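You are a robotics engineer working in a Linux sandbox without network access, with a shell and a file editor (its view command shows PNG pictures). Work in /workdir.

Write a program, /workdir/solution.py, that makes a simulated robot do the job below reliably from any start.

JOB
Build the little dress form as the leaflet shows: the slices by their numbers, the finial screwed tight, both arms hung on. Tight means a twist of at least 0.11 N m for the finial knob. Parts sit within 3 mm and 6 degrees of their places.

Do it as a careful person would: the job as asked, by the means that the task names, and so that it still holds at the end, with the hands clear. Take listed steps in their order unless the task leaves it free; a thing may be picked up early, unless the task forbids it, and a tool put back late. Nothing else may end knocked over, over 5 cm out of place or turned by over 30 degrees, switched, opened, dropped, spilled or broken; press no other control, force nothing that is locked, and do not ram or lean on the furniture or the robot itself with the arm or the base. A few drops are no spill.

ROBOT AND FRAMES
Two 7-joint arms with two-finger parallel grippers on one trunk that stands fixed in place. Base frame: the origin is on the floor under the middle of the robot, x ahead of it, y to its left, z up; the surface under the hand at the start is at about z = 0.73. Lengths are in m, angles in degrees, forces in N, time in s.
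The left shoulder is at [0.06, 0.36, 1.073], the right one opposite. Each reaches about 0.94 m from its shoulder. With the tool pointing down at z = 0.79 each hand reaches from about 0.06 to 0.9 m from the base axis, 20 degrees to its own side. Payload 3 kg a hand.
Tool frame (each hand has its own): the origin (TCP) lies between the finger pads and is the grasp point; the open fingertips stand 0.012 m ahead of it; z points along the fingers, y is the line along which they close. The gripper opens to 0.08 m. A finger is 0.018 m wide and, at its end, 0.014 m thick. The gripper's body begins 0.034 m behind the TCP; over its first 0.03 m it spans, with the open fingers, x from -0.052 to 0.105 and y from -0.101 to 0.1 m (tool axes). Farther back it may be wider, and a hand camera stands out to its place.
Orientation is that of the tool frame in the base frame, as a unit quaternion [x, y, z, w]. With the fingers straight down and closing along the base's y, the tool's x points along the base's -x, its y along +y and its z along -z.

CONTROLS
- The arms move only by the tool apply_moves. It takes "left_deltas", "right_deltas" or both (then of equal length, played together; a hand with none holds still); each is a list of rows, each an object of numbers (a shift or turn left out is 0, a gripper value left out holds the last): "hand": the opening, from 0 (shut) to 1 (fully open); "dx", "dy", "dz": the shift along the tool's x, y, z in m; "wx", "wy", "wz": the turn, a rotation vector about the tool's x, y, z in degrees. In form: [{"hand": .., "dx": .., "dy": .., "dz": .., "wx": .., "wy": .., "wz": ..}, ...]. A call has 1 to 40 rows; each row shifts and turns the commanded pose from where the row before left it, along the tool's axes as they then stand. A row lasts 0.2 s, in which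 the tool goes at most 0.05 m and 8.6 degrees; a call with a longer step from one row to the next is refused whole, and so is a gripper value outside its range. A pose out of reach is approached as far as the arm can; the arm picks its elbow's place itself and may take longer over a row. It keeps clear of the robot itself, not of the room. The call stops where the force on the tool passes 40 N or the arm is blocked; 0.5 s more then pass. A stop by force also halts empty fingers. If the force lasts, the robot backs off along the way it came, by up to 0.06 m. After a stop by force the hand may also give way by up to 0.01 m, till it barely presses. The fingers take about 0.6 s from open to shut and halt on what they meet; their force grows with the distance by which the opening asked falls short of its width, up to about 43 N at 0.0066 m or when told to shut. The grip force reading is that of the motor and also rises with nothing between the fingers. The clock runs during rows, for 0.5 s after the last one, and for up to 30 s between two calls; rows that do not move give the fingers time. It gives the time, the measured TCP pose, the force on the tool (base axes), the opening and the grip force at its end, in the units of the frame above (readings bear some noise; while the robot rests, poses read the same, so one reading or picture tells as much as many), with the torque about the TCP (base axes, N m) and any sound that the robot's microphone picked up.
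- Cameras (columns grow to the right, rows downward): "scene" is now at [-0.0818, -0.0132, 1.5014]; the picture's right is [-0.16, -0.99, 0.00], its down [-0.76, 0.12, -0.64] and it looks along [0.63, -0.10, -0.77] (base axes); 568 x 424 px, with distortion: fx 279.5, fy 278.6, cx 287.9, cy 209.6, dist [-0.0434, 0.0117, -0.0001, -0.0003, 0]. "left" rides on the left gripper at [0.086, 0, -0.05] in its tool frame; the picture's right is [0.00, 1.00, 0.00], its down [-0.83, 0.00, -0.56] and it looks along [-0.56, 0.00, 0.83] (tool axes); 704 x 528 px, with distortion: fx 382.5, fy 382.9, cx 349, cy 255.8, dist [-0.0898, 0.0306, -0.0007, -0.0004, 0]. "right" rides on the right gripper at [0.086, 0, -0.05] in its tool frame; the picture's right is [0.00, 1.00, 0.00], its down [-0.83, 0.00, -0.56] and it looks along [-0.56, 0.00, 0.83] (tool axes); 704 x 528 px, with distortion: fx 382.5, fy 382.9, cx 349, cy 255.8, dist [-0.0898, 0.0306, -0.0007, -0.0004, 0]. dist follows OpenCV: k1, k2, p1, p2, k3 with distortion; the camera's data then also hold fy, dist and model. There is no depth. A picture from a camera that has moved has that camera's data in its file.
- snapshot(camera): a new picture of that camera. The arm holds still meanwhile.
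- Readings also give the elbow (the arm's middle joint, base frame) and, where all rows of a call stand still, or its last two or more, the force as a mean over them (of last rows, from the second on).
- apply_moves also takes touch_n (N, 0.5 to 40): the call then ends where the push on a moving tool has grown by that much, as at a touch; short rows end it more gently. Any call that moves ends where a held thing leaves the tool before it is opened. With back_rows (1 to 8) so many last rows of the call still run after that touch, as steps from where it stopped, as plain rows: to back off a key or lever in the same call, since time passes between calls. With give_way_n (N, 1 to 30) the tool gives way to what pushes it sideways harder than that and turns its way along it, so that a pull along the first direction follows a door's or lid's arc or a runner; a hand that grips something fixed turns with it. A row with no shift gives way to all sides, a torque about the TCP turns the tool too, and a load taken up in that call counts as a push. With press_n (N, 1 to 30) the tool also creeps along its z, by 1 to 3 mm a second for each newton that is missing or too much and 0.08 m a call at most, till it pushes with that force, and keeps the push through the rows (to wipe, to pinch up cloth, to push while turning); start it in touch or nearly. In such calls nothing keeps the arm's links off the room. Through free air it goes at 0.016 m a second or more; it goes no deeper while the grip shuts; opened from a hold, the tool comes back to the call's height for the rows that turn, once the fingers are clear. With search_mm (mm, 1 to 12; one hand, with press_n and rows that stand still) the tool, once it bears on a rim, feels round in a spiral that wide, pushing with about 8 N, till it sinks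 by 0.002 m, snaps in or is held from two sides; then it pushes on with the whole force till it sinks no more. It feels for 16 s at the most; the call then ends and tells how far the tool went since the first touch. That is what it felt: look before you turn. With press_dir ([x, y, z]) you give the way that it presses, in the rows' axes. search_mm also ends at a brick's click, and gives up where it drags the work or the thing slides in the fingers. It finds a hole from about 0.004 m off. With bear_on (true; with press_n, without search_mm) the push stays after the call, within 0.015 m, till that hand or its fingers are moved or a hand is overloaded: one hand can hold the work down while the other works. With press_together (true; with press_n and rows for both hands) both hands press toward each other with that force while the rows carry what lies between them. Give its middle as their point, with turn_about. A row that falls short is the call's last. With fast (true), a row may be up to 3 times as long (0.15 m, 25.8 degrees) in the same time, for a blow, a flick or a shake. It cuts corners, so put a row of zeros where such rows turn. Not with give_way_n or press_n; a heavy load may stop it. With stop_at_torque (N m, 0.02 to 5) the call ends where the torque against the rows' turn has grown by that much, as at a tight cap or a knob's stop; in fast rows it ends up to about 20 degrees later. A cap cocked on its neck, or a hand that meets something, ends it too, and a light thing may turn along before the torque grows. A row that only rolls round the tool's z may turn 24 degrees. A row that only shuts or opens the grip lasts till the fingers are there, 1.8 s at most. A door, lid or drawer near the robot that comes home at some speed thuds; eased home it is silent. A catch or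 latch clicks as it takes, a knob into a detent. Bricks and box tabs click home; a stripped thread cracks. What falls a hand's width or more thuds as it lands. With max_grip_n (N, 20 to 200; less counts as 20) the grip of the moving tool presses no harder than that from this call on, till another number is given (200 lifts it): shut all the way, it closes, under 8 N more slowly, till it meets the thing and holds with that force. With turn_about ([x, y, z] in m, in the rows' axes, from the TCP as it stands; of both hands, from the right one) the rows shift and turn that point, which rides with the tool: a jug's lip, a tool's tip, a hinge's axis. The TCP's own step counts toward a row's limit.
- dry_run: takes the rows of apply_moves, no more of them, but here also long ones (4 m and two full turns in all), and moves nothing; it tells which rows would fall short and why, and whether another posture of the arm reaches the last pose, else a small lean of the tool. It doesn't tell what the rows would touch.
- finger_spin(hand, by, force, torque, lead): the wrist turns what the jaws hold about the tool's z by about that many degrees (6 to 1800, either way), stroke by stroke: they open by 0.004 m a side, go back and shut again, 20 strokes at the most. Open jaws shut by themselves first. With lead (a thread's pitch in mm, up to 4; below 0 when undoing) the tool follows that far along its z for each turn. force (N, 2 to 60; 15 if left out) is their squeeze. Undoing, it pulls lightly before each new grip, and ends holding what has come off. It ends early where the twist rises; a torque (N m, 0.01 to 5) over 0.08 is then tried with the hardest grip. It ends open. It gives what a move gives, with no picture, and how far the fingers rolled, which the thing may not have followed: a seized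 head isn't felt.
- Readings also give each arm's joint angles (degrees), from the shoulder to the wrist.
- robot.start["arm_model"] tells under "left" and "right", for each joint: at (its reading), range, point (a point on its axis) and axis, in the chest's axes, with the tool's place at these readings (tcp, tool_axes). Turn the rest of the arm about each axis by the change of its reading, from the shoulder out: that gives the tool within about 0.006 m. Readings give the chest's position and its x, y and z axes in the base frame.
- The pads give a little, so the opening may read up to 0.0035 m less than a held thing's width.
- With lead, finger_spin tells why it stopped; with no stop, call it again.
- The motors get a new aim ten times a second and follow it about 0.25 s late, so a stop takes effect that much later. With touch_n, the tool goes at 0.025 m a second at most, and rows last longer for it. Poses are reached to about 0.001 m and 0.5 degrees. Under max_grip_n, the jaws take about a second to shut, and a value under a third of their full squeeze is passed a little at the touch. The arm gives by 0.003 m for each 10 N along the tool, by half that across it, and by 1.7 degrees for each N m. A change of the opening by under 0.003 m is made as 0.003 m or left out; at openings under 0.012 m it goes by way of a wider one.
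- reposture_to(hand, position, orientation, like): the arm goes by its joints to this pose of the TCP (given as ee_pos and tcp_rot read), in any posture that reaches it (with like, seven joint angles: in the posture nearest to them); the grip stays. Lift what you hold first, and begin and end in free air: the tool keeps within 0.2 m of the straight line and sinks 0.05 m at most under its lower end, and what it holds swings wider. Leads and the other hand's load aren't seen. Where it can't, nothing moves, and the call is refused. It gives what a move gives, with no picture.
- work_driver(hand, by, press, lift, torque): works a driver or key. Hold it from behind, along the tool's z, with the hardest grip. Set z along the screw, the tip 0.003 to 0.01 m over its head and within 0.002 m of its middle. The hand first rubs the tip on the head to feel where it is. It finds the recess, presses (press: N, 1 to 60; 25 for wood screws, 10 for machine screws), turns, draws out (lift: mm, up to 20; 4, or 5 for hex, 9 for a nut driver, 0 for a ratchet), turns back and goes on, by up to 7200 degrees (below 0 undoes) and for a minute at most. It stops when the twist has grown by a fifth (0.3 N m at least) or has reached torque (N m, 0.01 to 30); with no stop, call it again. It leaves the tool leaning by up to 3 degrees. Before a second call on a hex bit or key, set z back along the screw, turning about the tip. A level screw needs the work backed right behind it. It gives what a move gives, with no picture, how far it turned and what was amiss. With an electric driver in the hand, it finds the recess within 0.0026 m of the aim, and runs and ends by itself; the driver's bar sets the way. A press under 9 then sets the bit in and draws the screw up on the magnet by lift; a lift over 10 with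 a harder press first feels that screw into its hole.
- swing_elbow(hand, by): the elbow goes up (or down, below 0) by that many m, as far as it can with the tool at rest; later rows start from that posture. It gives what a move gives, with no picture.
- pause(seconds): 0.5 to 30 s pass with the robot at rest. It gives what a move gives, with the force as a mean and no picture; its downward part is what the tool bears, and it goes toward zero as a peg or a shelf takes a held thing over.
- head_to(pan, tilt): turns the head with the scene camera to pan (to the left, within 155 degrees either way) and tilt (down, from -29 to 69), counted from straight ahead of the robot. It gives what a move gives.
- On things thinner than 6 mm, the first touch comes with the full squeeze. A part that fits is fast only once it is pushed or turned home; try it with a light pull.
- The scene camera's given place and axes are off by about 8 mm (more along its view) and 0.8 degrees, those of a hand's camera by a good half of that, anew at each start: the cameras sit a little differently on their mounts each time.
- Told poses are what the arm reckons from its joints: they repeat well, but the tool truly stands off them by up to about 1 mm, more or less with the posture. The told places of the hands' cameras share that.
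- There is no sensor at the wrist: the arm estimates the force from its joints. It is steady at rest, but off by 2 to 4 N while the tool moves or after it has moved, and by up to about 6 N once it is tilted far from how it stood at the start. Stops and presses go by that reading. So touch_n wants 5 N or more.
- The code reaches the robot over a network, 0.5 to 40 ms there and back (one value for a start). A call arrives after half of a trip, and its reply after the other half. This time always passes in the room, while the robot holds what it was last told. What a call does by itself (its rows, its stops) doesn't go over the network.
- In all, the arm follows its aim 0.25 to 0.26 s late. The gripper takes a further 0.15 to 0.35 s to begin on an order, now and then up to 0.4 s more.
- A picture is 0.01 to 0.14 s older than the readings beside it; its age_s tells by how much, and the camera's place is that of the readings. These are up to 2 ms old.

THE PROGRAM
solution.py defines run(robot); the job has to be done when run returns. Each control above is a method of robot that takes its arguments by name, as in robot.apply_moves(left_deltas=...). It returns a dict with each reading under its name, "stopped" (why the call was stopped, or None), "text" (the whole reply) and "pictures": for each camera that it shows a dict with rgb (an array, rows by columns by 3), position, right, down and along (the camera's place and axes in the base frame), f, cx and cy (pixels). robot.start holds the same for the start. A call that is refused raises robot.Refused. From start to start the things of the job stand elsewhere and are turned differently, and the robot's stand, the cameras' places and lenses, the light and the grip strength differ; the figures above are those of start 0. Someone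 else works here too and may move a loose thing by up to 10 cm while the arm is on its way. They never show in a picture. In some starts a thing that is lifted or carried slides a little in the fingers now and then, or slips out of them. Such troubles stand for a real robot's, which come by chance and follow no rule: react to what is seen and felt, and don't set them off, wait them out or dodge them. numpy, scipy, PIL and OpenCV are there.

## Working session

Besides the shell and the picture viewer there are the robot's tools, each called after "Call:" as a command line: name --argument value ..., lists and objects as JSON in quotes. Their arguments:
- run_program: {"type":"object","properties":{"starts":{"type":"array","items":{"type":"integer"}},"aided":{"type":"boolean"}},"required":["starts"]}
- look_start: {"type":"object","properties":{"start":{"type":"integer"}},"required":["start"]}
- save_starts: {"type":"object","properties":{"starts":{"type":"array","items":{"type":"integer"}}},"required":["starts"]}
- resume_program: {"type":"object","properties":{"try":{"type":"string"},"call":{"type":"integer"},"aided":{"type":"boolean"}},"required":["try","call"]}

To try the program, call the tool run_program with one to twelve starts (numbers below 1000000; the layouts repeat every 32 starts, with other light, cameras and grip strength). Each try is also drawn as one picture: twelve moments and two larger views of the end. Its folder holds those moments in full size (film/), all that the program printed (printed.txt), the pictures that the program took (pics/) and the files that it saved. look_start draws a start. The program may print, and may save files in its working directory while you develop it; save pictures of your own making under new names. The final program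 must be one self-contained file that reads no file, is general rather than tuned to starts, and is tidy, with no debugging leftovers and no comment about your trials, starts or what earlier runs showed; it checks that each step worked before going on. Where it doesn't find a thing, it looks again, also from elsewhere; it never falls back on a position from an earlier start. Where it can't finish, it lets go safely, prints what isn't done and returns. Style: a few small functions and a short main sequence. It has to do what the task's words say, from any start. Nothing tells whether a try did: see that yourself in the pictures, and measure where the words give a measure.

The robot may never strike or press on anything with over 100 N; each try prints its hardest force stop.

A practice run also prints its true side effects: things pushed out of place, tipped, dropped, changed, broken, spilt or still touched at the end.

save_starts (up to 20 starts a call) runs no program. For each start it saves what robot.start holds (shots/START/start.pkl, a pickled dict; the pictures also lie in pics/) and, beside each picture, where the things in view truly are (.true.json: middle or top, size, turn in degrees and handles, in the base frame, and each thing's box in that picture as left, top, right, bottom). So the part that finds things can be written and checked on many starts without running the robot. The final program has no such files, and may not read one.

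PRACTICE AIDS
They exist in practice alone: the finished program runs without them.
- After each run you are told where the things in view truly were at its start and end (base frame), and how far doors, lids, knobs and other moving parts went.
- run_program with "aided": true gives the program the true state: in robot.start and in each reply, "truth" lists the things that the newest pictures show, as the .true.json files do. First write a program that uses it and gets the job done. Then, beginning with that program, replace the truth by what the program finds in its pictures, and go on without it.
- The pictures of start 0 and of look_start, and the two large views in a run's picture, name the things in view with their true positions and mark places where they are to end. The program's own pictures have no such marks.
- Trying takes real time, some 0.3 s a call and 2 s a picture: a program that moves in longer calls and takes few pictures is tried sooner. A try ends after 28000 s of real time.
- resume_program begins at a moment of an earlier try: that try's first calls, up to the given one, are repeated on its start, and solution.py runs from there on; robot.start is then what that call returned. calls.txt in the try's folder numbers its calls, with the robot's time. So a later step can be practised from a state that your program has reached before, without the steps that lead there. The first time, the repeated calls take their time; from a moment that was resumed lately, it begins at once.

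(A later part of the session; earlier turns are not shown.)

```bash
cd /workdir; cat src/h_plan.py src/i_look.py
```

```text
# ---------------------------------------------------------------- choosing grips

# Where the parts belong, seen from the stand, in the leaflet's order; the finial at the start of its thread.
THREAD = 0.006
SEATS = {"stand": UPRIGHT, **{name: shift(z=0.075 + 0.02 * i) for i, name in enumerate(SLICES)}}
SEATS.update(neck=shift(z=0.235), disc=shift(z=0.261), finial=shift(z=0.2656 + THREAD))
SEATS.update({arm: turn("z", 180 * i) @ shift(0.037, 0, 0.235) for i, arm in enumerate(ARMS)})
HOVER, PLAY, EMPTY, LOOSE = 0.045, 0.014, 0.004, 1.5

# pose: the tool as seen from the part; exact: firm enough to fit the part with.
Grip = namedtuple("Grip", "pose width cost exact")
Reach = namedtuple("Reach", "hand grip pose joints cost")


def pinches(centre, width, yaws, tilts=(0,), depths=(0,), cost=0.0, side=UPRIGHT):
    """Grips across a part at a centre (mm), from above or another side, tilted about the line along which they close."""
    return [Grip(shift(*np.multiply(centre, MM)) @ side @ turn("z", yaw) @ DOWN @ turn("y", tilt) @ shift(z=-depth * MM),
                 width * MM, cost + abs(tilt) / 60 + (depth - depths[0]) / 20, cost < LOOSE)
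            for yaw, tilt, depth in itertools.product(yaws, tilts, depths)]


def slice_grips(number):
    front, back = OUTLINES[number - 1:number + 1, 1:].max(0)
    grips = [grip for x, cost in ((0, 0.5), (-18, LOOSE), (18, LOOSE))
             for grip in pinches((x, (back - front) / 2, 10), front + back, (0, 180), range(-21, 36, 7), (4.5, 8.5), cost)
             + pinches((x, (back - front) / 2, 10), front + back, (0, 180), range(144, 217, 18), (5, 9, 12), cost + LOOSE)]
    x, width = (0, 12) if number == len(SLICES) else (0.9, 37.5)
    grips += pinches((x, 0, 35.6), width, (90, 270), (-50, 50), cost=2 * LOOSE)
    if number == len(SLICES):
        return grips + pinches((0, 0, 25), 12, (0, 180), depths=(8,)) + pinches((0, 0, 25), 12, (90, 270), depths=(8,), cost=0.4)
    return (grips + pinches((x, 0, 24), width, (90, 270), depths=(9,))
            + pinches((14, 0, 27), 11.3, range(0, 360, 20), range(-40, 41, 20), (6, 9), LOOSE + 0.5))


GRIPS = {name: slice_grips(i + 1) for i, name in enumerate(SLICES)}
GRIPS["stand"] = (pinches((0, 1.5, 71.5), 55, (0, 180), range(-30, 31, 15))
                  + pinches((0.9, 0, 82), 37.5, (90, 270), (-20, 0, 20), (6, 8.5), 1))
GRIPS["neck"] = pinches((0, 0, 14), 30, (0,), range(-90, 91, 15), (0, 3, 8))
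GRIPS["disc"] = pinches((0, 0, 2.3), 28.7, (0,), (-15, 0, 15), (6, 10.4))
GRIPS["finial"] = (pinches((0, 0, 15.5), 22, (0,), range(-90, 91, 10), (0, 3, 6, 10))
                   + pinches((0, 0, 14.5), 29, (90, 270), (0,), (7, 10), LOOSE + 1.5, turn("y", 90))
                   + pinches((0, 0, 14.5), 27, range(0, 360, 15), range(-40, 41, 20), (3, 8), LOOSE + 3, turn("y", 90)))
GRIPS[ARMS[0]] = GRIPS[ARMS[1]] = pinches((22, 0, 4), 22, (0, 180), range(-50, 51, 10)) + [
    grip for z in (-45, -65) for grip in pinches((25.5, 0, z), 19, (90, 270), (-110, -90, -70, 70, 90, 110), (4.5, 8), LOOSE)]


def way_to(name, pose):
    """The poses through which a part comes down to a place."""
    aside = shift(0.025 if name in ARMS and pose[2, 2] > 0.9 else 0)
    return [shift(z=HOVER) @ pose @ aside, shift(z=HOVER / 2) @ pose, pose]


def backed(tool):
    return tool @ shift(z=-HOVER)


def twins(name, pose):
    """The poses in which a part looks the same."""
    if name not in ROUND:
        return [pose]
    level = heading(pose[2, :2]) + 180 if abs(pose[2, 2]) < 0.9 else 0
    return [pose @ turn("z", level + yaw) for yaw in range(0, 360, 15)]


class Site:
    """A place where a part lies or is to lie, in any of some poses, and the ways a hand can hold it there."""

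    def __init__(self, room, name, poses, margin=0.4 * MM):
        self.room, self.name, self.poses, self.margin, self.known = room, name, poses, margin, {}
        shape = SHAPES[name]
        self.others = room.obstacles(apply(poses[0], shape.middle), [name])
        self.obstacles = np.r_[self.others, np.c_[apply(poses[0], shape.points), np.zeros(len(shape.points))]]

    def reach(self, hand, grip):
        """The easiest way for the hand to hold the part here with the grip, or None."""
        key = hand.side, grip.pose.tobytes()
            outward = unit((self.poses[0][:3, 3] - hand.shoulder) * (1, 1, 0))
            poses = sorted(self.poses, key=lambda pose: ((pose @ grip.pose)[:3, [0, 2]].T @ outward) @ (0.3, -1))
            self.known[key] = next(filter(None, (self.attempt(hand, grip, pose) for pose in poses)), None)

    def attempt(self, hand, grip, pose):
        tool = pose @ grip.pose
        wrist = norm(tool[:3, 3] - WRIST[2] * tool[:3, 2] - hand.shoulder)
        if tool[2, 2] > 0.1 or abs(tool[2, 1]) > 0.45 or wrist > 0.8 or norm(tool[:2, 3] - hand.shoulder[:2]) < 0.17:
            return None
        tools, boxes = [step @ grip.pose for step in way_to(self.name, pose)], hand_boxes(min(grip.width + PLAY, 0.08))
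        if any(self.room.hand_clearance(tool, boxes, self.obstacles) < self.margin for tool in tools[::-1]):
            return None
        joints, strain = hand.postures(tools)
        if joints is None or self.room.arm_clearance(hand.forward(joints[-1]), self.others) < 5 * MM:
            return None
        crowding = max(0, 1 - self.room.hand_clearance(tools[-1], HAND_BODY, self.others) / 0.015)
        return Reach(hand, grip, pose, joints[0], strain / 2 + crowding + angle(tools[0][:3, 2], -UP) / 60)


def cheapest(*sites, suits=lambda grip: True):
    """The best way to hold a part at the first of the sites with a grip that also serves at the others."""
    room, name, best = sites[0].room, sites[0].name, (np.inf, None)
    for grip in sorted(filter(suits, GRIPS[name]), key=lambda grip: grip.cost):
        for hand in room.hands if grip.cost < best[0] else ():
            reaches = list(itertools.takewhile(bool, (site.reach(hand, grip) for site in sites)))
            cost = grip.cost + sum(reach.cost for reach in reaches) + room.wariness(name, hand, grip)
            if len(reaches) == len(sites) and cost < best[0]:
                best = cost, reaches
    return best[1]


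def exact(grip):
    return grip.exact


def lying(room, name):
    """The site where a part is now."""
    return Site(room, name, twins(name, room.places[name]))


def free_spots(room, name, berth):
    """Places on the board that leave a berth around a part, the handiest first."""
    shape, here = SHAPES[name], room.places[name][:3, 3]
    spots = apply(room.board, block(np.arange(-0.1, 0.101, 0.01), np.arange(-0.38, 0.381, 0.01), (0,)))
    left = cdist(spots[:, :2], room.obstacles(without=[name])[:, :2]).min(1) - norm(shape.corners[:, :2], axis=1).max()
    spans = np.array([norm((spots - hand.shoulder)[:, :2], axis=1) for hand in room.hands])
    cost = norm(spots - here, axis=1) / 5 + np.maximum(abs(spans - 0.55) - 0.17, 0).sum(0) - left.clip(None, 0.05)
    if name != "stand":
        cost += np.maximum(0.2 - norm(spots - room.places["stand"][:3, 3], axis=1), 0)
    chosen = []
    for index in np.argsort(cost):
        if left[index] > berth and len(chosen) < 12 and all(norm(spots[index] - spot) > 0.035 for spot in chosen):
            chosen.append(spots[index])
    return chosen


def stopovers(room, name, margin=0.4 * MM):
    """Sites on the board where a part can be put down, upright or as it lies; a slice that is on edge, leaning a little."""
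    rest = min(KINDS[name][1], key=lambda rest: angle(rest[2, :3], room.places[name][2, :3]))
    if name in SLICES and abs(rest[2, 1]) > 0.9:
        ways = [turn("x", 20 * rest[2, 1])]
    else:
        ways = [rest] if name in ARMS or rest is UPRIGHT else [UPRIGHT, rest]
    lies = [turn("z", yaw) @ way for way in ways for yaw in range(0, 1 if name in ROUND and way is UPRIGHT else 360, 30)]
    for spot, lie in itertools.product(free_spots(room, name, 0.012), lies):
        yield Site(room, name, twins(name, settled(SHAPES[name], shift(*spot) @ lie, room.board)), margin)


def go_together(first, second):
    """Whether both hands can have hold of a part with these grips."""
    boxes = hand_boxes(first.width + PLAY)
    points = np.concatenate([block(*np.linspace(*corners, 8).T) for corners in hand_boxes(second.width + PLAY)])
    return box_distance(boxes, apply(inv(first.pose) @ second.pose, points)).min() > 6 * MM


def plan_fetch(start, goal):
    """How to take a part up for the goal; if it is overturned, also the grips with which the other hand can take it over."""
    direct, room, options = cheapest(start, goal, suits=exact), goal.room, []
    if direct or start.name in ROUND or start.poses[0][2, 2] > 0.7:
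        return direct and (direct[0], [])
    for hand, grip in itertools.product(room.hands, GRIPS[start.name]):
        reach = start.reach(hand, grip)
        takers = [taker for taker in filter(exact, GRIPS[start.name])
                  if reach and goal.reach(room.other(hand), taker) and go_together(grip, taker)]
        if takers:
            options.append((grip.cost + reach.cost + room.wariness(start.name, hand, grip), (reach, takers)))
    return min(options, key=lambda option: option[0], default=(0, None))[1]


def plan_stopover(room, name, goal):
    """How to take a part up and put it down on the board where it can be gripped for the goal."""
    start = lying(room, name)
    for site in stopovers(room, name) if cheapest(start) else ():
        reaches = cheapest(start, site)
        if reaches and plan_fetch(Site(goal.room, name, site.poses), goal):
            return reaches
    raise Trouble("no grip is found for the " + name)


def plan_meeting(room, hand, ways):
    """Where the hand can hold its part over the board while the other's tool goes one of some ways, as seen from the part.

    Gives the postures of the hand and of the other, and the number of the way.
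    """
    hands, obstacles, holder = (hand, room.other(hand)), room.obstacles(), inv(hand.hold)
    turns = Rotation.random(2000, random_state=0).as_matrix()
    pointing = [(0.4, -0.65 * either.sign, -0.65) for either in hands]
    ease = np.array([turns @ holder[:3, 2] @ pointing[0] + turns @ way[0][:3, 2] @ pointing[1] for way in ways])
    for height, x, y in itertools.product((0.2, 0.3, 0.42), (0.0, -0.07), (0.2, -0.2, 0.1, -0.1, 0)):
        for index, lie in zip(*np.unravel_index(np.argsort(-ease, axis=None)[:40], ease.shape)):
            pose = shift(*apply(room.board, (x, y * hand.sign, height)))
            pose[:3, :3] = turns[lie]
            found = [either.postures([pose @ tool for tool in way]) for either, way in zip(hands, ([holder, backed(holder)], ways[index]))]
            if max(strain for _, strain in found) < 2.5:
                frames = [[either.forward(q) for q in joints] for either, (joints, _) in zip(hands, found)]
                if (min(room.posture_clearance(each, 0.08, obstacles) for each in frames[0] + frames[1]) > 0.02
                        and room.arm_clearance(frames[0][0], arm_balls(frames[1][-1], 0.08)) > 0.02
                        and room.arm_clearance(frames[1][-1], arm_balls(frames[0][0], 0.08)) > 0.02):
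                    return found[0][0][0], found[1][0][0], index
    raise Trouble("the hands cannot meet")


def side_views(room, hand, seat):
    """The safe postures in which the hand's camera looks at a seat from the form's front or back, the best first."""
    obstacles, options = np.r_[room.obstacles(), room.other_arm(hand)], []
    for side, aside, roll in itertools.product((90, -90), (0, 15, -15, 30, -30), range(0, 360, 30)):
        camera = seat @ turn("z", side + aside) @ turn("y", 98) @ turn("z", roll) @ shift(z=-0.29)
        joints, strain = hand.postures([camera @ inv(MOUNT)])
        if joints is not None and room.posture_clearance(hand.forward(joints[0]), 0.08, obstacles) > 0.035:
            options.append((strain + abs(aside) / 10, joints[0]))
    return [joints for _, joints in sorted(options, key=lambda option: option[0])]


def built_up_to(room, part, stand):
    """The room as it will be when a part's turn has come, with the stand at that pose."""
    future, earlier = copy.copy(room), list(SEATS)[:list(SEATS).index(part)]
    future.places = {**room.places, **{name: stand @ SEATS[name] for name in earlier}}
    return future


def serves(room, stand):
    """Whether both arms could be hung on with the stand at that pose."""
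    future = built_up_to(room, ARMS[0], stand)
    return all(cheapest(Site(future, arm, [stand @ SEATS[arm]]), lying(future, arm)) for arm in ARMS)


def plan_stand(room):
    """How to bring the stand within reach."""
    stand, start = room.places["stand"], lying(room, "stand")
    for berth, yaw in itertools.product((0.03, 0.01), (0, 25, -25, 50, -50, 75, -75)):
        for spot in free_spots(room, "stand", berth)[:5]:
            pose = placed(stand @ turn("z", yaw), spot)
            reaches = cheapest(start, Site(room, "stand", [pose]))
            if reaches and serves(room, pose):
                return reaches
    raise Trouble("there is no place within reach for the stand")


# ---------------------------------------------------------------- getting about and looking

RACK = shift(0.1, -0.355) @ turn("z", 90)
HOLDERS = {"disc": shift(-0.115, 0, 0.0085), **{arm: RACK @ turn("z", 180 * i) @ shift(0.037, 0, 0.095) for i, arm in enumerate(ARMS)}}
# For the left hand: a point of the board, and the camera's distance, yaw and pitch.
OUTLOOKS = (((0, 0.33), 0.36, 0, 65), ((0, 0.08), 0.36, -10, 65), ((-0.05, 0.12), 0.29, -80, 48),
            ((-0.1, 0.2), 0.27, 0, 88), ((-0.07, 0.3), 0.29, 80, 52))
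STRIDES = (55,) * 6 + (150,)


def travel(room, hand, joints):
    """Takes the arm to a posture by a free way."""
    for goal in room.route(hand, joints):
        for via in np.linspace(hand.joints, goal, int(np.max(abs(goal - hand.joints) / STRIDES)) + 2)[1:]:
            hand.assume(via)


def park(room, hand):
    if span(hand.joints, hand.rest) > 0.05:
        travel(room, hand, hand.rest)


def approach(room, hand, joints):
    park(room, room.other(hand))
    travel(room, hand, joints)


def outlook(room, hand, point, distance, yaw, pitch):
    """A posture, if there is a safe one, in which the hand's camera looks at the point."""
    tool = turn("z", yaw) @ turn("y", pitch - 55.8) @ DOWN
    tool = placed(tool @ MOUNT, point) @ shift(z=-distance) @ inv(MOUNT)
    joints = hand.postures([tool])[0]
    if joints is not None and room.posture_clearance(hand.forward(joints[0]), 0.08, room.obstacles()) > 0.02:
        return joints[0]


def look_from(room, hand, point, distance, yaw, pitch):
    """Pictures of a point (one or none), from that side or one near it."""
    for further, aside in itertools.product((0, 0.06), (0, 20, -20, 45, -45)):
        joints = outlook(room, hand, point, distance + further, yaw + aside, pitch)
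        if joints is not None:
            approach(room, hand, joints)
            return [hand.look()]
    return []


def look_over_board(room, hand, aside=0):
    hand.fingers(0.08)
    return [view for (x, y), distance, yaw, pitch in OUTLOOKS
            for view in look_from(room, hand, apply(room.board, (x, y * hand.sign, 0)), distance, yaw * hand.sign + aside, pitch)]


def look_over_room(room):
    """Finds the board and the leaflet with the head's camera."""
    for pan, tilt in ((0, 48), (-12, 42), (12, 55)):
        room.robot.head_to(pan=pan, tilt=tilt)
        picture = room.robot.snapshot(camera="scene")["pictures"]["scene"]
        view = View(picture, told_pose(picture))
        board = find_board([view])
        if board is not None:
            room.board = fit(SHAPES["board"], board, [view], (20, 20, 1, 0.1, 0.1, 2))[0]
            view.cast = colour_cast([view], room.board)
            rating, room.places["leaflet"] = find_leaflet(view, room.board)
            if rating > 0.5:
                return
    raise Trouble("the board and the leaflet are not seen")


def survey(room):
    """Sets the hands' cameras right by the board's grid, and finds everything on the table."""
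    for hand in room.hands:
        park(room, hand)
    look_over_room(room)
    room.floor, views, told = BOARD_Z + 0.11, [], room.board
    for hand in room.hands:
        own = look_over_board(room, hand)
        error, hand.board = calibrate(own)
        hand.mount, hand.cast = MOUNT @ error, colour_cast(own, hand.board)
        for view in own:
            view.cast = hand.cast
        views += own
    left, right = (hand.board for hand in room.hands)
    room.floor, room.board = BOARD_Z, left @ screw(unscrew(inv(left) @ right) / 2)
    room.places.update(leaflet=refit_leaflet(room.board @ inv(told) @ room.places["leaflet"], views), rack=room.board @ RACK)
    for name, holder in HOLDERS.items():
        room.places[name] = room.board @ holder
    missing = [name for name in SEATS if not spot(room, name, views, room.board)]
    for name in missing:
        hunt(room, name)


def aloft(pose):
    return pose[2, 3] > BOARD_Z + 0.06


def spot(room, name, views, board, within=None):
    """Notes where the pictures show a part: at its last place, else near that or anywhere on the table."""
    shape, last, others = SHAPES[name], room.places.get(name), room.things(name)
    rating, pose = 0, None
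    if last is not None:
        close = nearest(views, apply(last, shape.middle))
        rating, pose = best_of(judge(name, way, close, (3, 3, 1, 2, 2, 5), 10, others) for way in either_way(name, last))
        if rating < CERTAIN and aloft(last):
            rating, pose = best_of([(rating, pose), refit(name, last, close, others)])
    if rating < CERTAIN or name == "finial":
        area = grid_around(placed(board, np.r_[last[:2, 3], board[2, 3]]), within, within) if within else grid_around(board @ shift(0.08), 0.28, 0.6)
        rating, pose = best_of([(rating, pose), search(name, views, area, board, others)])
    if rating >= SEEN:
        room.places[name] = pose
    return rating >= SEEN


def look_around(room, point):
    """Pictures of a point from two sides, and the board's pose as that hand reckons it."""
    hand = min(room.hands, key=lambda hand: norm(point - hand.shoulder))
    hand.fingers(0.08)
    outward = heading(point - hand.shoulder)
    return [view for aside in (-50, 50) for view in look_from(room, hand, point, 0.28, outward + aside, 65)], hand.board


def hunt(room, name):
    """Looks for a part from more and more places: at and under its last place, on top of the form, all over the table."""
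    last = room.places.get(name)
    if last is not None:
        for point in (apply(last, SHAPES[name].middle), np.r_[last[:2, 3], BOARD_Z])[not aloft(last):]:
            if spot(room, name, *look_around(room, point), 0.2):
                return
    if room.mounted and name not in ARMS:
        top = room.places[room.mounted[-1]]
        room.places[name] = shift(z=0.02) @ top
        views, board = look_around(room, top[:3, 3])
        if spot(room, name, views, shift(z=SEATS[room.mounted[-1]][2, 3] + SHAPES[room.mounted[-1]].box[1, 2]) @ board, 0.05):
            return
    room.places.pop(name, None)
    for aside in (30, -30):
        if spot(room, name, [view for hand in room.hands for view in look_over_board(room, hand, aside)], room.board):
            return
    raise Trouble("the %s is not found" % name)
```

```bash
cd /workdir; cat src/j_carry.py src/k_build.py src/l_main.py
```

```text
# ---------------------------------------------------------------- taking parts up and putting them down

def see_hold(hand, view):
    """Notes how the part sits in the fingers; False if it is not seen there."""
    if hand.gap < EMPTY:
        return False
    squashed = hand.squashed()
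    steady = judge(hand.load, squashed, [view], (0.5, 0.5, 0.5, 1, 1, 1), 5, trust=0.5, squeeze=hand.pose[:3, 1])
    end_on = hand.load in ARMS and hand.grip.exact
    slid = steady if end_on and steady[0] >= SEEN else refit(hand.load, squashed, [view], squeeze=hand.pose[:3, 1])
    rating, pose = slid if slid[0] > steady[0] + 0.05 else steady
    if rating >= SEEN:
        hand.hold = inv(hand.pose) @ unstretched(pose, SHAPES[hand.load].middle)
        view.screens.append((SHAPES[hand.load], pose))
    return rating >= SEEN


def check_hold(hand):
    """A picture that shows the part in the fingers."""
    view = hand.look()
    if not see_hold(hand, view):
        raise Trouble("the %s is not in the fingers" % hand.load)
    return view


def straddle(hand, grip, way):
    """Brings the open fingers down the way."""
    hand.fingers(grip.width + PLAY)
    hand.move(way[0])
    if not hand.move(*way[1:], rest=2, touch_n=8) and apart(hand.pose, way[-1]) > 2 * MM:
        hand.move(*way[1::-1])
        raise Trouble("the fingers met something")


def take(room, name, reach):
    """Grips a part and lifts it; False if it turns out to lie elsewhere."""
    hand, grip = reach.hand, reach.grip
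    room.tried[name, hand.side, grip.pose.tobytes()] += 1
    hand.fingers(0.08)
    approach(room, hand, reach.joints)
    if not spot(room, name, [hand.look()], hand.board, 0.06):
        hunt(room, name)
        return False
    reach = lying(room, name).reach(hand, grip)
    if not reach or apart(hand.forward(reach.joints)[2], hand.pose) > 0.04:
        return False
    way = [pose @ grip.pose for pose in way_to(name, reach.pose)]
    straddle(hand, grip, way)
    hand.fingers(0, max_grip_n=200 if name == "stand" else 30)
    hand.load, hand.hold, hand.grip = name, inv(hand.pose) @ reach.pose, grip
    hand.move(*way[1::-1])
    check_hold(hand)
    return True


def release(room, hand, way):
    """Lets go of the part where it is, and draws back along the way."""
    room.places[hand.load], hand.load = hand.pose @ hand.hold, None
    hand.fingers(min(hand.grip.width, hand.gap + 6 * MM) + PLAY)
    hand.move(*way, step=0.01)
    hand.fingers(0.08)


def put_down(room, reach):
    """Sets the part down; one that has slid in the fingers, on its lowest corner."""
    hand, name = reach.hand, reach.hand.load
    approach(room, hand, reach.joints)
    see_hold(hand, hand.look())
    tool = inv(hand.hold) if apart(inv(hand.hold), reach.grip.pose) < 0.01 else reach.grip.pose
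    way = [pose @ tool for pose in way_to(name, reach.pose)]
    held, lying_there = (apply(pose, SHAPES[name].corners)[:, 2].min() for pose in (way[2] @ hand.hold, reach.pose))
    hand.move(way[1])
    hand.move(shift(z=lying_there - held - 1.5 * MM) @ way[2], touch_n=6)
    release(room, hand, way[1::-1])
    room.places[name] = reach.pose


def move_part(room, name, start, goal):
    if take(room, name, start):
        put_down(room, goal)


def meet(room, hand, ways):
    """Brings the held part and the other hand to the start of one of some ways; gives its number."""
    own, others, index = plan_meeting(room, hand, ways)
    approach(room, hand, own)
    travel(room, room.other(hand), others)
    return index


def hand_over(room, hand, grips):
    """Passes the held part on to the other hand, which takes it with one of the grips."""
    other, name = room.other(hand), hand.load
    grip = grips[meet(room, hand, [[backed(grip.pose), grip.pose] for grip in grips])]
    check_hold(hand)
    view = other.look()
    view.screens += hand.finger_shapes()
    rating, pose = judge(name, hand.pose @ hand.hold, [view], (2, 2, 2, 1, 1, 1), 12, trust=0.5)
    pose = pose if rating >= SEEN else hand.pose @ hand.hold
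    straddle(other, grip, [backed(pose @ grip.pose), pose @ grip.pose])
    other.fingers(0, max_grip_n=30)
    if other.gap < grip.width / 2:
        other.fingers(grip.width + PLAY)
        other.move(backed(other.pose))
        raise Trouble("the other hand did not get hold of the " + name)
    release(room, hand, [backed(hand.pose)])
    other.load, other.hold, other.grip = name, inv(other.pose) @ pose, grip
    park(room, hand)
    check_hold(other)
    return other


def fetch(room, name, goals):
    """Takes a part up with a grip that can bring it to one of the goals; gives the hand."""
    for _ in range(6):
        goal = Site(room, name, goals)
        reach, takers = plan_fetch(lying(room, name), goal) or (None, None)
        if not reach:
            move_part(room, name, *plan_stopover(room, name, goal))
        elif take(room, name, reach):
            return hand_over(room, reach.hand, takers) if takers else reach.hand
    raise Trouble("the %s could not be taken up" % name)


def set_aside(room, hand):
    """Frees a hand: puts down what it holds, or looks for what it has lost."""
    name = hand.load
    hand.fingers(0)
    if hand.gap < EMPTY:
        room.places[name], hand.load = settled(SHAPES[name], hand.pose @ hand.hold, room.board), None
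        hand.fingers(0.08)
        return hunt(room, name)
    if name in ARMS and hand.grip.exact:
        room.places[name] = room.board @ HOLDERS[name]
    back, elsewhere = [Site(room, name, twins(name, room.places[name]), -3 * MM)], stopovers(room, name, -2 * MM)
    sites = itertools.chain(back, elsewhere) if name in ARMS and hand.grip.exact else itertools.chain(elsewhere, back)
    reach = next(filter(None, (site.reach(hand, hand.grip) for site in sites)), None)
    if not reach:
        raise Trouble("there is no place to put the %s down" % name)
    put_down(room, reach)


# ---------------------------------------------------------------- building

CARRIERS = {**dict(zip(list(SEATS)[1:], SEATS)), "finial": "neck", **dict.fromkeys(ARMS, "shoulder")}
RIMS = {"neck": 3 * MM, "disc": 8 * MM, "finial": 1.5 * MM, **dict.fromkeys(ARMS, 6.5 * MM)}
TWIST = 0.2


def seats(room, name):
    """The poses in which a part can sit on the form."""
    seat = room.places[CARRIERS[name]] @ inv(SEATS[CARRIERS[name]]) @ SEATS[name]
    return [seat @ turn("z", yaw) for yaw in range(0, 360, 90)] if name == "neck" else twins(name, seat)


def sight(room, name, view, yaws=(0,)):
    """Notes just where a part of the form is."""
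    spread, others = (2, 2, 1, 0.1, 0.1, 0.1 if name in ROUND else 2), room.things(name)
    rating, pose = best_of(judge(name, room.places[name] @ turn("z", yaw), [view], spread, 12, others, 0.5) for yaw in yaws)
    if rating < SEEN:
        raise Trouble("the %s is not seen on the form" % name)
    room.places[name] = placed(turn("z", heading(pose[:3, 0])), pose[:3, 3])


def find_form(room):
    """Looks whether the form has been moved, by its topmost oval part."""
    name = [part for part in room.mounted if part == "stand" or part in SLICES][-1]
    last = room.places[name]
    views, board = look_around(room, last[:3, 3])
    if judge(name, last, views, (2, 2, 1, 1, 1, 4), 10, room.things(name), 0.5)[0] < SEEN:
        level = placed(board, np.r_[last[:2, 3], board[2, 3] + SEATS[name][2, 3]])
        rating, pose = search(name, views, grid_around(level, 0.15, 0.15), level)
        if rating >= SEEN:
            now = placed(last @ turn("z", wrap(heading(pose[:3, 0]) - heading(last[:3, 0]), 180)), np.r_[pose[:2, 3], last[2, 3]])
            room.places.update({part: now @ inv(last) @ room.places[part] for part in room.mounted})


def see_from_side(room, hand):
    """Notes how the arm sits in the fingers, as the other hand's camera sees it beside the shoulder."""
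    view, shoulder, axes = room.other(hand).look(), room.places["shoulder"], room.places["shoulder"][:3, :3]
    view.screens += hand.finger_shapes()
    held = best_of(judge(hand.load, hand.pose @ turn("y", tilt) @ hand.hold, [view], (4, 0.3, 4, 0.5, 5, 0.5), 16,
                         room.things(), 0.5, axes=axes) for tilt in (0, -8, 8, -16, 16))
    seen = judge("shoulder", shoulder, [view], (2, 0.3, 2, 0.1, 0.1, 0.1), 12, room.things("shoulder"), 0.5, axes=axes)
    if min(held[0], seen[0]) >= SEEN:
        hand.hold = inv(hand.pose) @ shoulder @ inv(seen[1]) @ held[1]


def watch(room, hand, seat):
    """Brings an arm over its seat under the eye of the other hand, since it hides its peg from its own."""
    other = room.other(hand)
    for joints in side_views(room, other, seat)[:8]:
        with contextlib.suppress(Trouble):
            travel(room, other, joints)
            break
    for pose in way_to(hand.load, seat)[:2]:
        hand.move(pose @ inv(hand.hold))
        see_from_side(room, hand)
    park(room, other)


def line_up(room, hand):
    """Holds the part just over its seat, looking at both; gives the seat and the tool's way to it."""
    name = hand.load
    reach = Site(room, name, seats(room, name), -MM).reach(hand, hand.grip)
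    if not reach:
        raise Trouble("the %s cannot be brought to its seat" % name)
    approach(room, hand, reach.joints)
    view, carrier = check_hold(hand), CARRIERS[name]
    if name in SLICES and len(view.outline(SHAPES[carrier], room.places[carrier])[0]) < 120:
        hand.move(shift(z=0.02) @ hand.aim @ shift(-0.035))
        view = check_hold(hand)
    sight(room, carrier, view)
    seat = min(seats(room, name), key=lambda seat: apart(seat, reach.pose))
    if name in ARMS:
        watch(room, hand, seat)
    else:
        hand.move(*(pose @ inv(hand.hold) for pose in way_to(name, seat)[:2]))
        check_hold(hand)
    way = [pose @ inv(hand.hold) for pose in way_to(name, seat)]
    hand.move(way[1], rest=2)
    return seat, way


def drop_on(hand, way):
    """Loosens the grip at the tips of the pegs, so that the squashed slice springs back and slides down."""
    hand.move(shift(z=5.5 * MM) @ way[2], step=2 * MM, rest=2, touch_n=6)
    hand.fingers(hand.grip.width + 2 * MM)
    hand.move(shift(z=-3 * MM) @ way[2], step=2 * MM, touch_n=7)
    hand.move(shift(z=3 * MM) @ hand.aim)


def push_on(hand, way):
    """Lowers the part, and feels for the way in if it stops on the rim; True if it went in."""
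    hand.move(shift(z=-2 * MM) @ way[2], step=2 * MM, touch_n=6)
    if (hand.pose - way[2])[2, 3] > RIMS[hand.load]:
        slanted = {"press_dir": (-hand.pose[2, :3]).tolist()} if angle(hand.pose[:3, 2], -UP) > 4 else {}
        hand.move(rest=4, press_n=10, search_mm=2, **slanted)
    return (hand.pose - way[2])[2, 3] <= RIMS[hand.load]


def fit_on(room, hand):
    """Puts the held part on the form and lets go; gives its seat."""
    for _ in range(3):
        if hand.load == "neck":
            find_socket(room, hand)
        seat, way = line_up(room, hand)
        if hand.load in SLICES:
            drop_on(hand, way)
        if hand.load in SLICES or push_on(hand, way):
            release(room, hand, way[1::-1])
            return seat
        hand.move(*way[1::-1])
    raise Trouble("the %s does not find its way in" % hand.load)


def find_socket(room, hand):
    """Notes how the neck's square socket is turned in the fingers; the other hand's camera looks at it."""
    meet(room, hand, [[turn("z", yaw) @ turn("x", 12) @ turn("z", roll) @ shift(z=-0.19) @ inv(MOUNT)]
                      for yaw in range(0, 360, 45) for roll in range(0, 360, 45)])
    view, ring = room.other(hand).look(), lathe(*[(radius, 0) for radius in (6.5, 7.2, 7.9, 8.6)], count=72) * MM
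    pose = fit(SHAPES["neck"], hand.squashed(), [view], (3, 3, 3, 1, 1, 1), 10, squeeze=hand.pose[:3, 1])[0]
    brightness = view.sample(view.project(apply(pose, ring))).sum(1)
    squareness = brightness @ np.exp(4j * np.arctan2(ring[:, 1], ring[:, 0])) / brightness.sum()
    if abs(squareness) < 0.1:
        raise Trouble("the neck's socket is not seen")
    yaw = turn("z", np.angle(squareness, deg=True) / 4)
    hand.hold, hand.grip = hand.hold @ yaw, hand.grip._replace(pose=inv(yaw) @ hand.grip.pose)


def is_seated(room, name, seat, hand):
    """Sees whether a part sits at its seat: from above, and in doubt from the side, as an arm needs it."""
    views, middle = [], apply(seat, SHAPES[name].middle)
    outward = heading(middle - hand.shoulder)
    broadside = outward + wrap(heading(seat[:3, 1]) - outward, 180)
    for yaw in (None, broadside, outward)[name in ARMS:]:
        views += [hand.look()] if yaw is None else look_from(room, hand, middle, 0.2, yaw, 40)
        rating, pose = refit(name, seat, views, screens=room.things(name)) if views else (0, None)
        if rating >= SEEN:
            skew = max(angle(pose[:3, axis], seat[:3, axis]) for axis in ((2,) if name in ROUND else (0, 2)))
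            seated = (abs(pose - seat)[:3, 3] < (4 * MM, 4 * MM, 2 * MM)).all() and skew < 5
            room.places[name] = seat if seated else pose
            if seated or (rating > CERTAIN and skew > 8):
                return seated
    return False


def mount(room, name):
    """Fetches a part and fits it to the form."""
    if name in room.begun:
        hunt(room, name)
    room.begun.add(name)
    if name in ARMS:
        straighten(room)
    hand = fetch(room, name, seats(room, name))
    if not is_seated(room, name, fit_on(room, hand), hand):
        raise Trouble("the %s did not go into its place" % name)
    room.mounted.append(name)


def come_over(room, name, **options):
    """Brings an open hand over a round part of the form."""
    reaches = cheapest(lying(room, name), **options)
    if not reaches:
        raise Trouble("the %s is out of reach" % name)
    reaches[0].hand.fingers(0.08)
    approach(room, reaches[0].hand, reaches[0].joints)
    return reaches[0]


def tighten(room):
    """Screws the finial down till the twist is reached."""
    hand, grip, pose, _, _ = come_over(room, "finial", suits=lambda grip: grip.cost == 0)
    sight(room, "neck", hand.look())
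    seat = placed(pose, seats(room, "finial")[0][:3, 3] - THREAD * UP)
    way = [shift(z=2 * MM) @ step @ grip.pose for step in way_to("finial", seat)]
    straddle(hand, grip, way)
    for _ in range(6):
        tight = hand.spin(by=1800, lead=1, torque=TWIST)
        hand.move(placed(hand.pose, way[0 if tight else 2][:3, 3]))
        if tight:
            break
    if not (tight and is_seated(room, "finial", seat, hand)):
        raise Trouble("the finial did not go down tight")


def slack(room, hand, yaws):
    """The shift and the turn that would bring the shoulder squarely over the stand; None if it is there."""
    sight(room, "shoulder", hand.look(), yaws)
    stand, shoulder = room.places["stand"], room.places["shoulder"]
    way, twist = (stand - shoulder)[:3, 3] * (1, 1, 0), wrap(heading(stand[:3, 0]) - heading(shoulder[:3, 0]))
    return (way, twist) if norm(way) > 1.2 * MM or abs(twist) > 1.2 else None


def straighten(room):
    """The slices shift and wind up within the play of their pegs; brings them back in line by the neck."""
    hand, grip, pose, _, _ = come_over(room, "neck")
    error = slack(room, hand, range(-20, 21, 5))
    if error:
        straddle(hand, grip, [step @ grip.pose for step in way_to("neck", placed(pose, seats(room, "neck")[0][:3, 3]))])
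        hand.fingers(0, max_grip_n=20)
        for _ in range(5):
            (way, twist), axis, start = error, room.places["shoulder"][:3, 3], hand.aim
            # Turned too far and back, a wound-up stack shares the turn out among its joints.
            yaws = np.r_[0:abs(twist) + 13:3, abs(twist) + np.r_[12:-1:-3]] if abs(twist) > 6 else [abs(twist)]
            hand.move(*(shift(*way) @ about(axis, turn("z", np.sign(twist) * yaw)) @ start for yaw in yaws))
            room.places["shoulder"] = shift(*way) @ room.places["shoulder"] @ turn("z", twist)
            error = slack(room, hand, (-5, 0, 5))
            if not error:
                break
        hand.fingers(grip.width + PLAY)
        hand.move(shift(z=HOVER) @ hand.pose, step=0.01)
    if error and abs(error[1]) > 3:
        raise Trouble("the slices stay twisted")


# ---------------------------------------------------------------- the job

def place_stand(room):
    """Has a close look at the stand, and moves it if the arms could not be hung on where it is."""
    for _ in range(4):
        top = apply(room.places["stand"], SEATS["hem"][:3, 3])
        hand = min(room.hands, key=lambda hand: norm(top - hand.shoulder))
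        if not spot(room, "stand", look_from(room, hand, top, 0.17, heading(top - hand.shoulder), 55), hand.board, 0.15):
            hunt(room, "stand")
        elif serves(room, room.places["stand"]):
            room.mounted.append("stand")
            return
        else:
            move_part(room, "stand", *plan_stand(room))
    raise Trouble("the stand could not be brought within reach")


def make_room(room):
    """Moves the parts away that the growing form would leave no grip on."""
    for name in list(SEATS)[1:]:
        for _ in range(3):
            stand = room.places["stand"]
            nearer = shift(*0.012 * (unit((room.places[name] - stand)[:3, 3]) + UP)) @ stand
            if not cheapest(lying(built_up_to(room, name, nearer), name)) and cheapest(lying(room, name)):
                future = built_up_to(room, name, stand)
                move_part(room, name, *plan_stopover(room, name, Site(future, name, seats(future, name))))


def free_hands(room):
    for hand in room.hands:
        if hand.load:
            set_aside(room, hand)
        hand.fingers(0.08)


def persist(room, step):
    """Does a step; after trouble, frees the hands, looks at the form and starts the step afresh."""
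    for attempt in range(ATTEMPTS):
        try:
            if attempt:
                free_hands(room)
            if attempt > 1 and room.mounted:
                find_form(room)
            return step(room)
        except (Trouble, room.robot.Refused) as trouble:
            print("Trouble:", trouble)
    raise Trouble("no attempt worked")


def stand_clear(room):
    free_hands(room)
    for hand in room.hands:
        park(room, hand)


def mounting(*names):
    return {"mounting the " + name: functools.partial(mount, name=name) for name in names}


ATTEMPTS = 6
STEPS = {"finding the parts": survey, "placing the stand": place_stand, "making room around the stand": make_room,
         **mounting(*SLICES, "neck", "disc", "finial"), "tightening the finial": tighten,
         **mounting(*ARMS), "straightening the form": straighten}


def run(robot):
    room, undone = Room(robot), list(STEPS)
    with contextlib.suppress(Trouble):
        while undone:
            persist(room, STEPS[undone[0]])
            undone.pop(0)
    with contextlib.suppress(Trouble):
        persist(room, stand_clear)
    print("Not done: " + ", ".join(undone) if undone else "The dress form is built.")
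```

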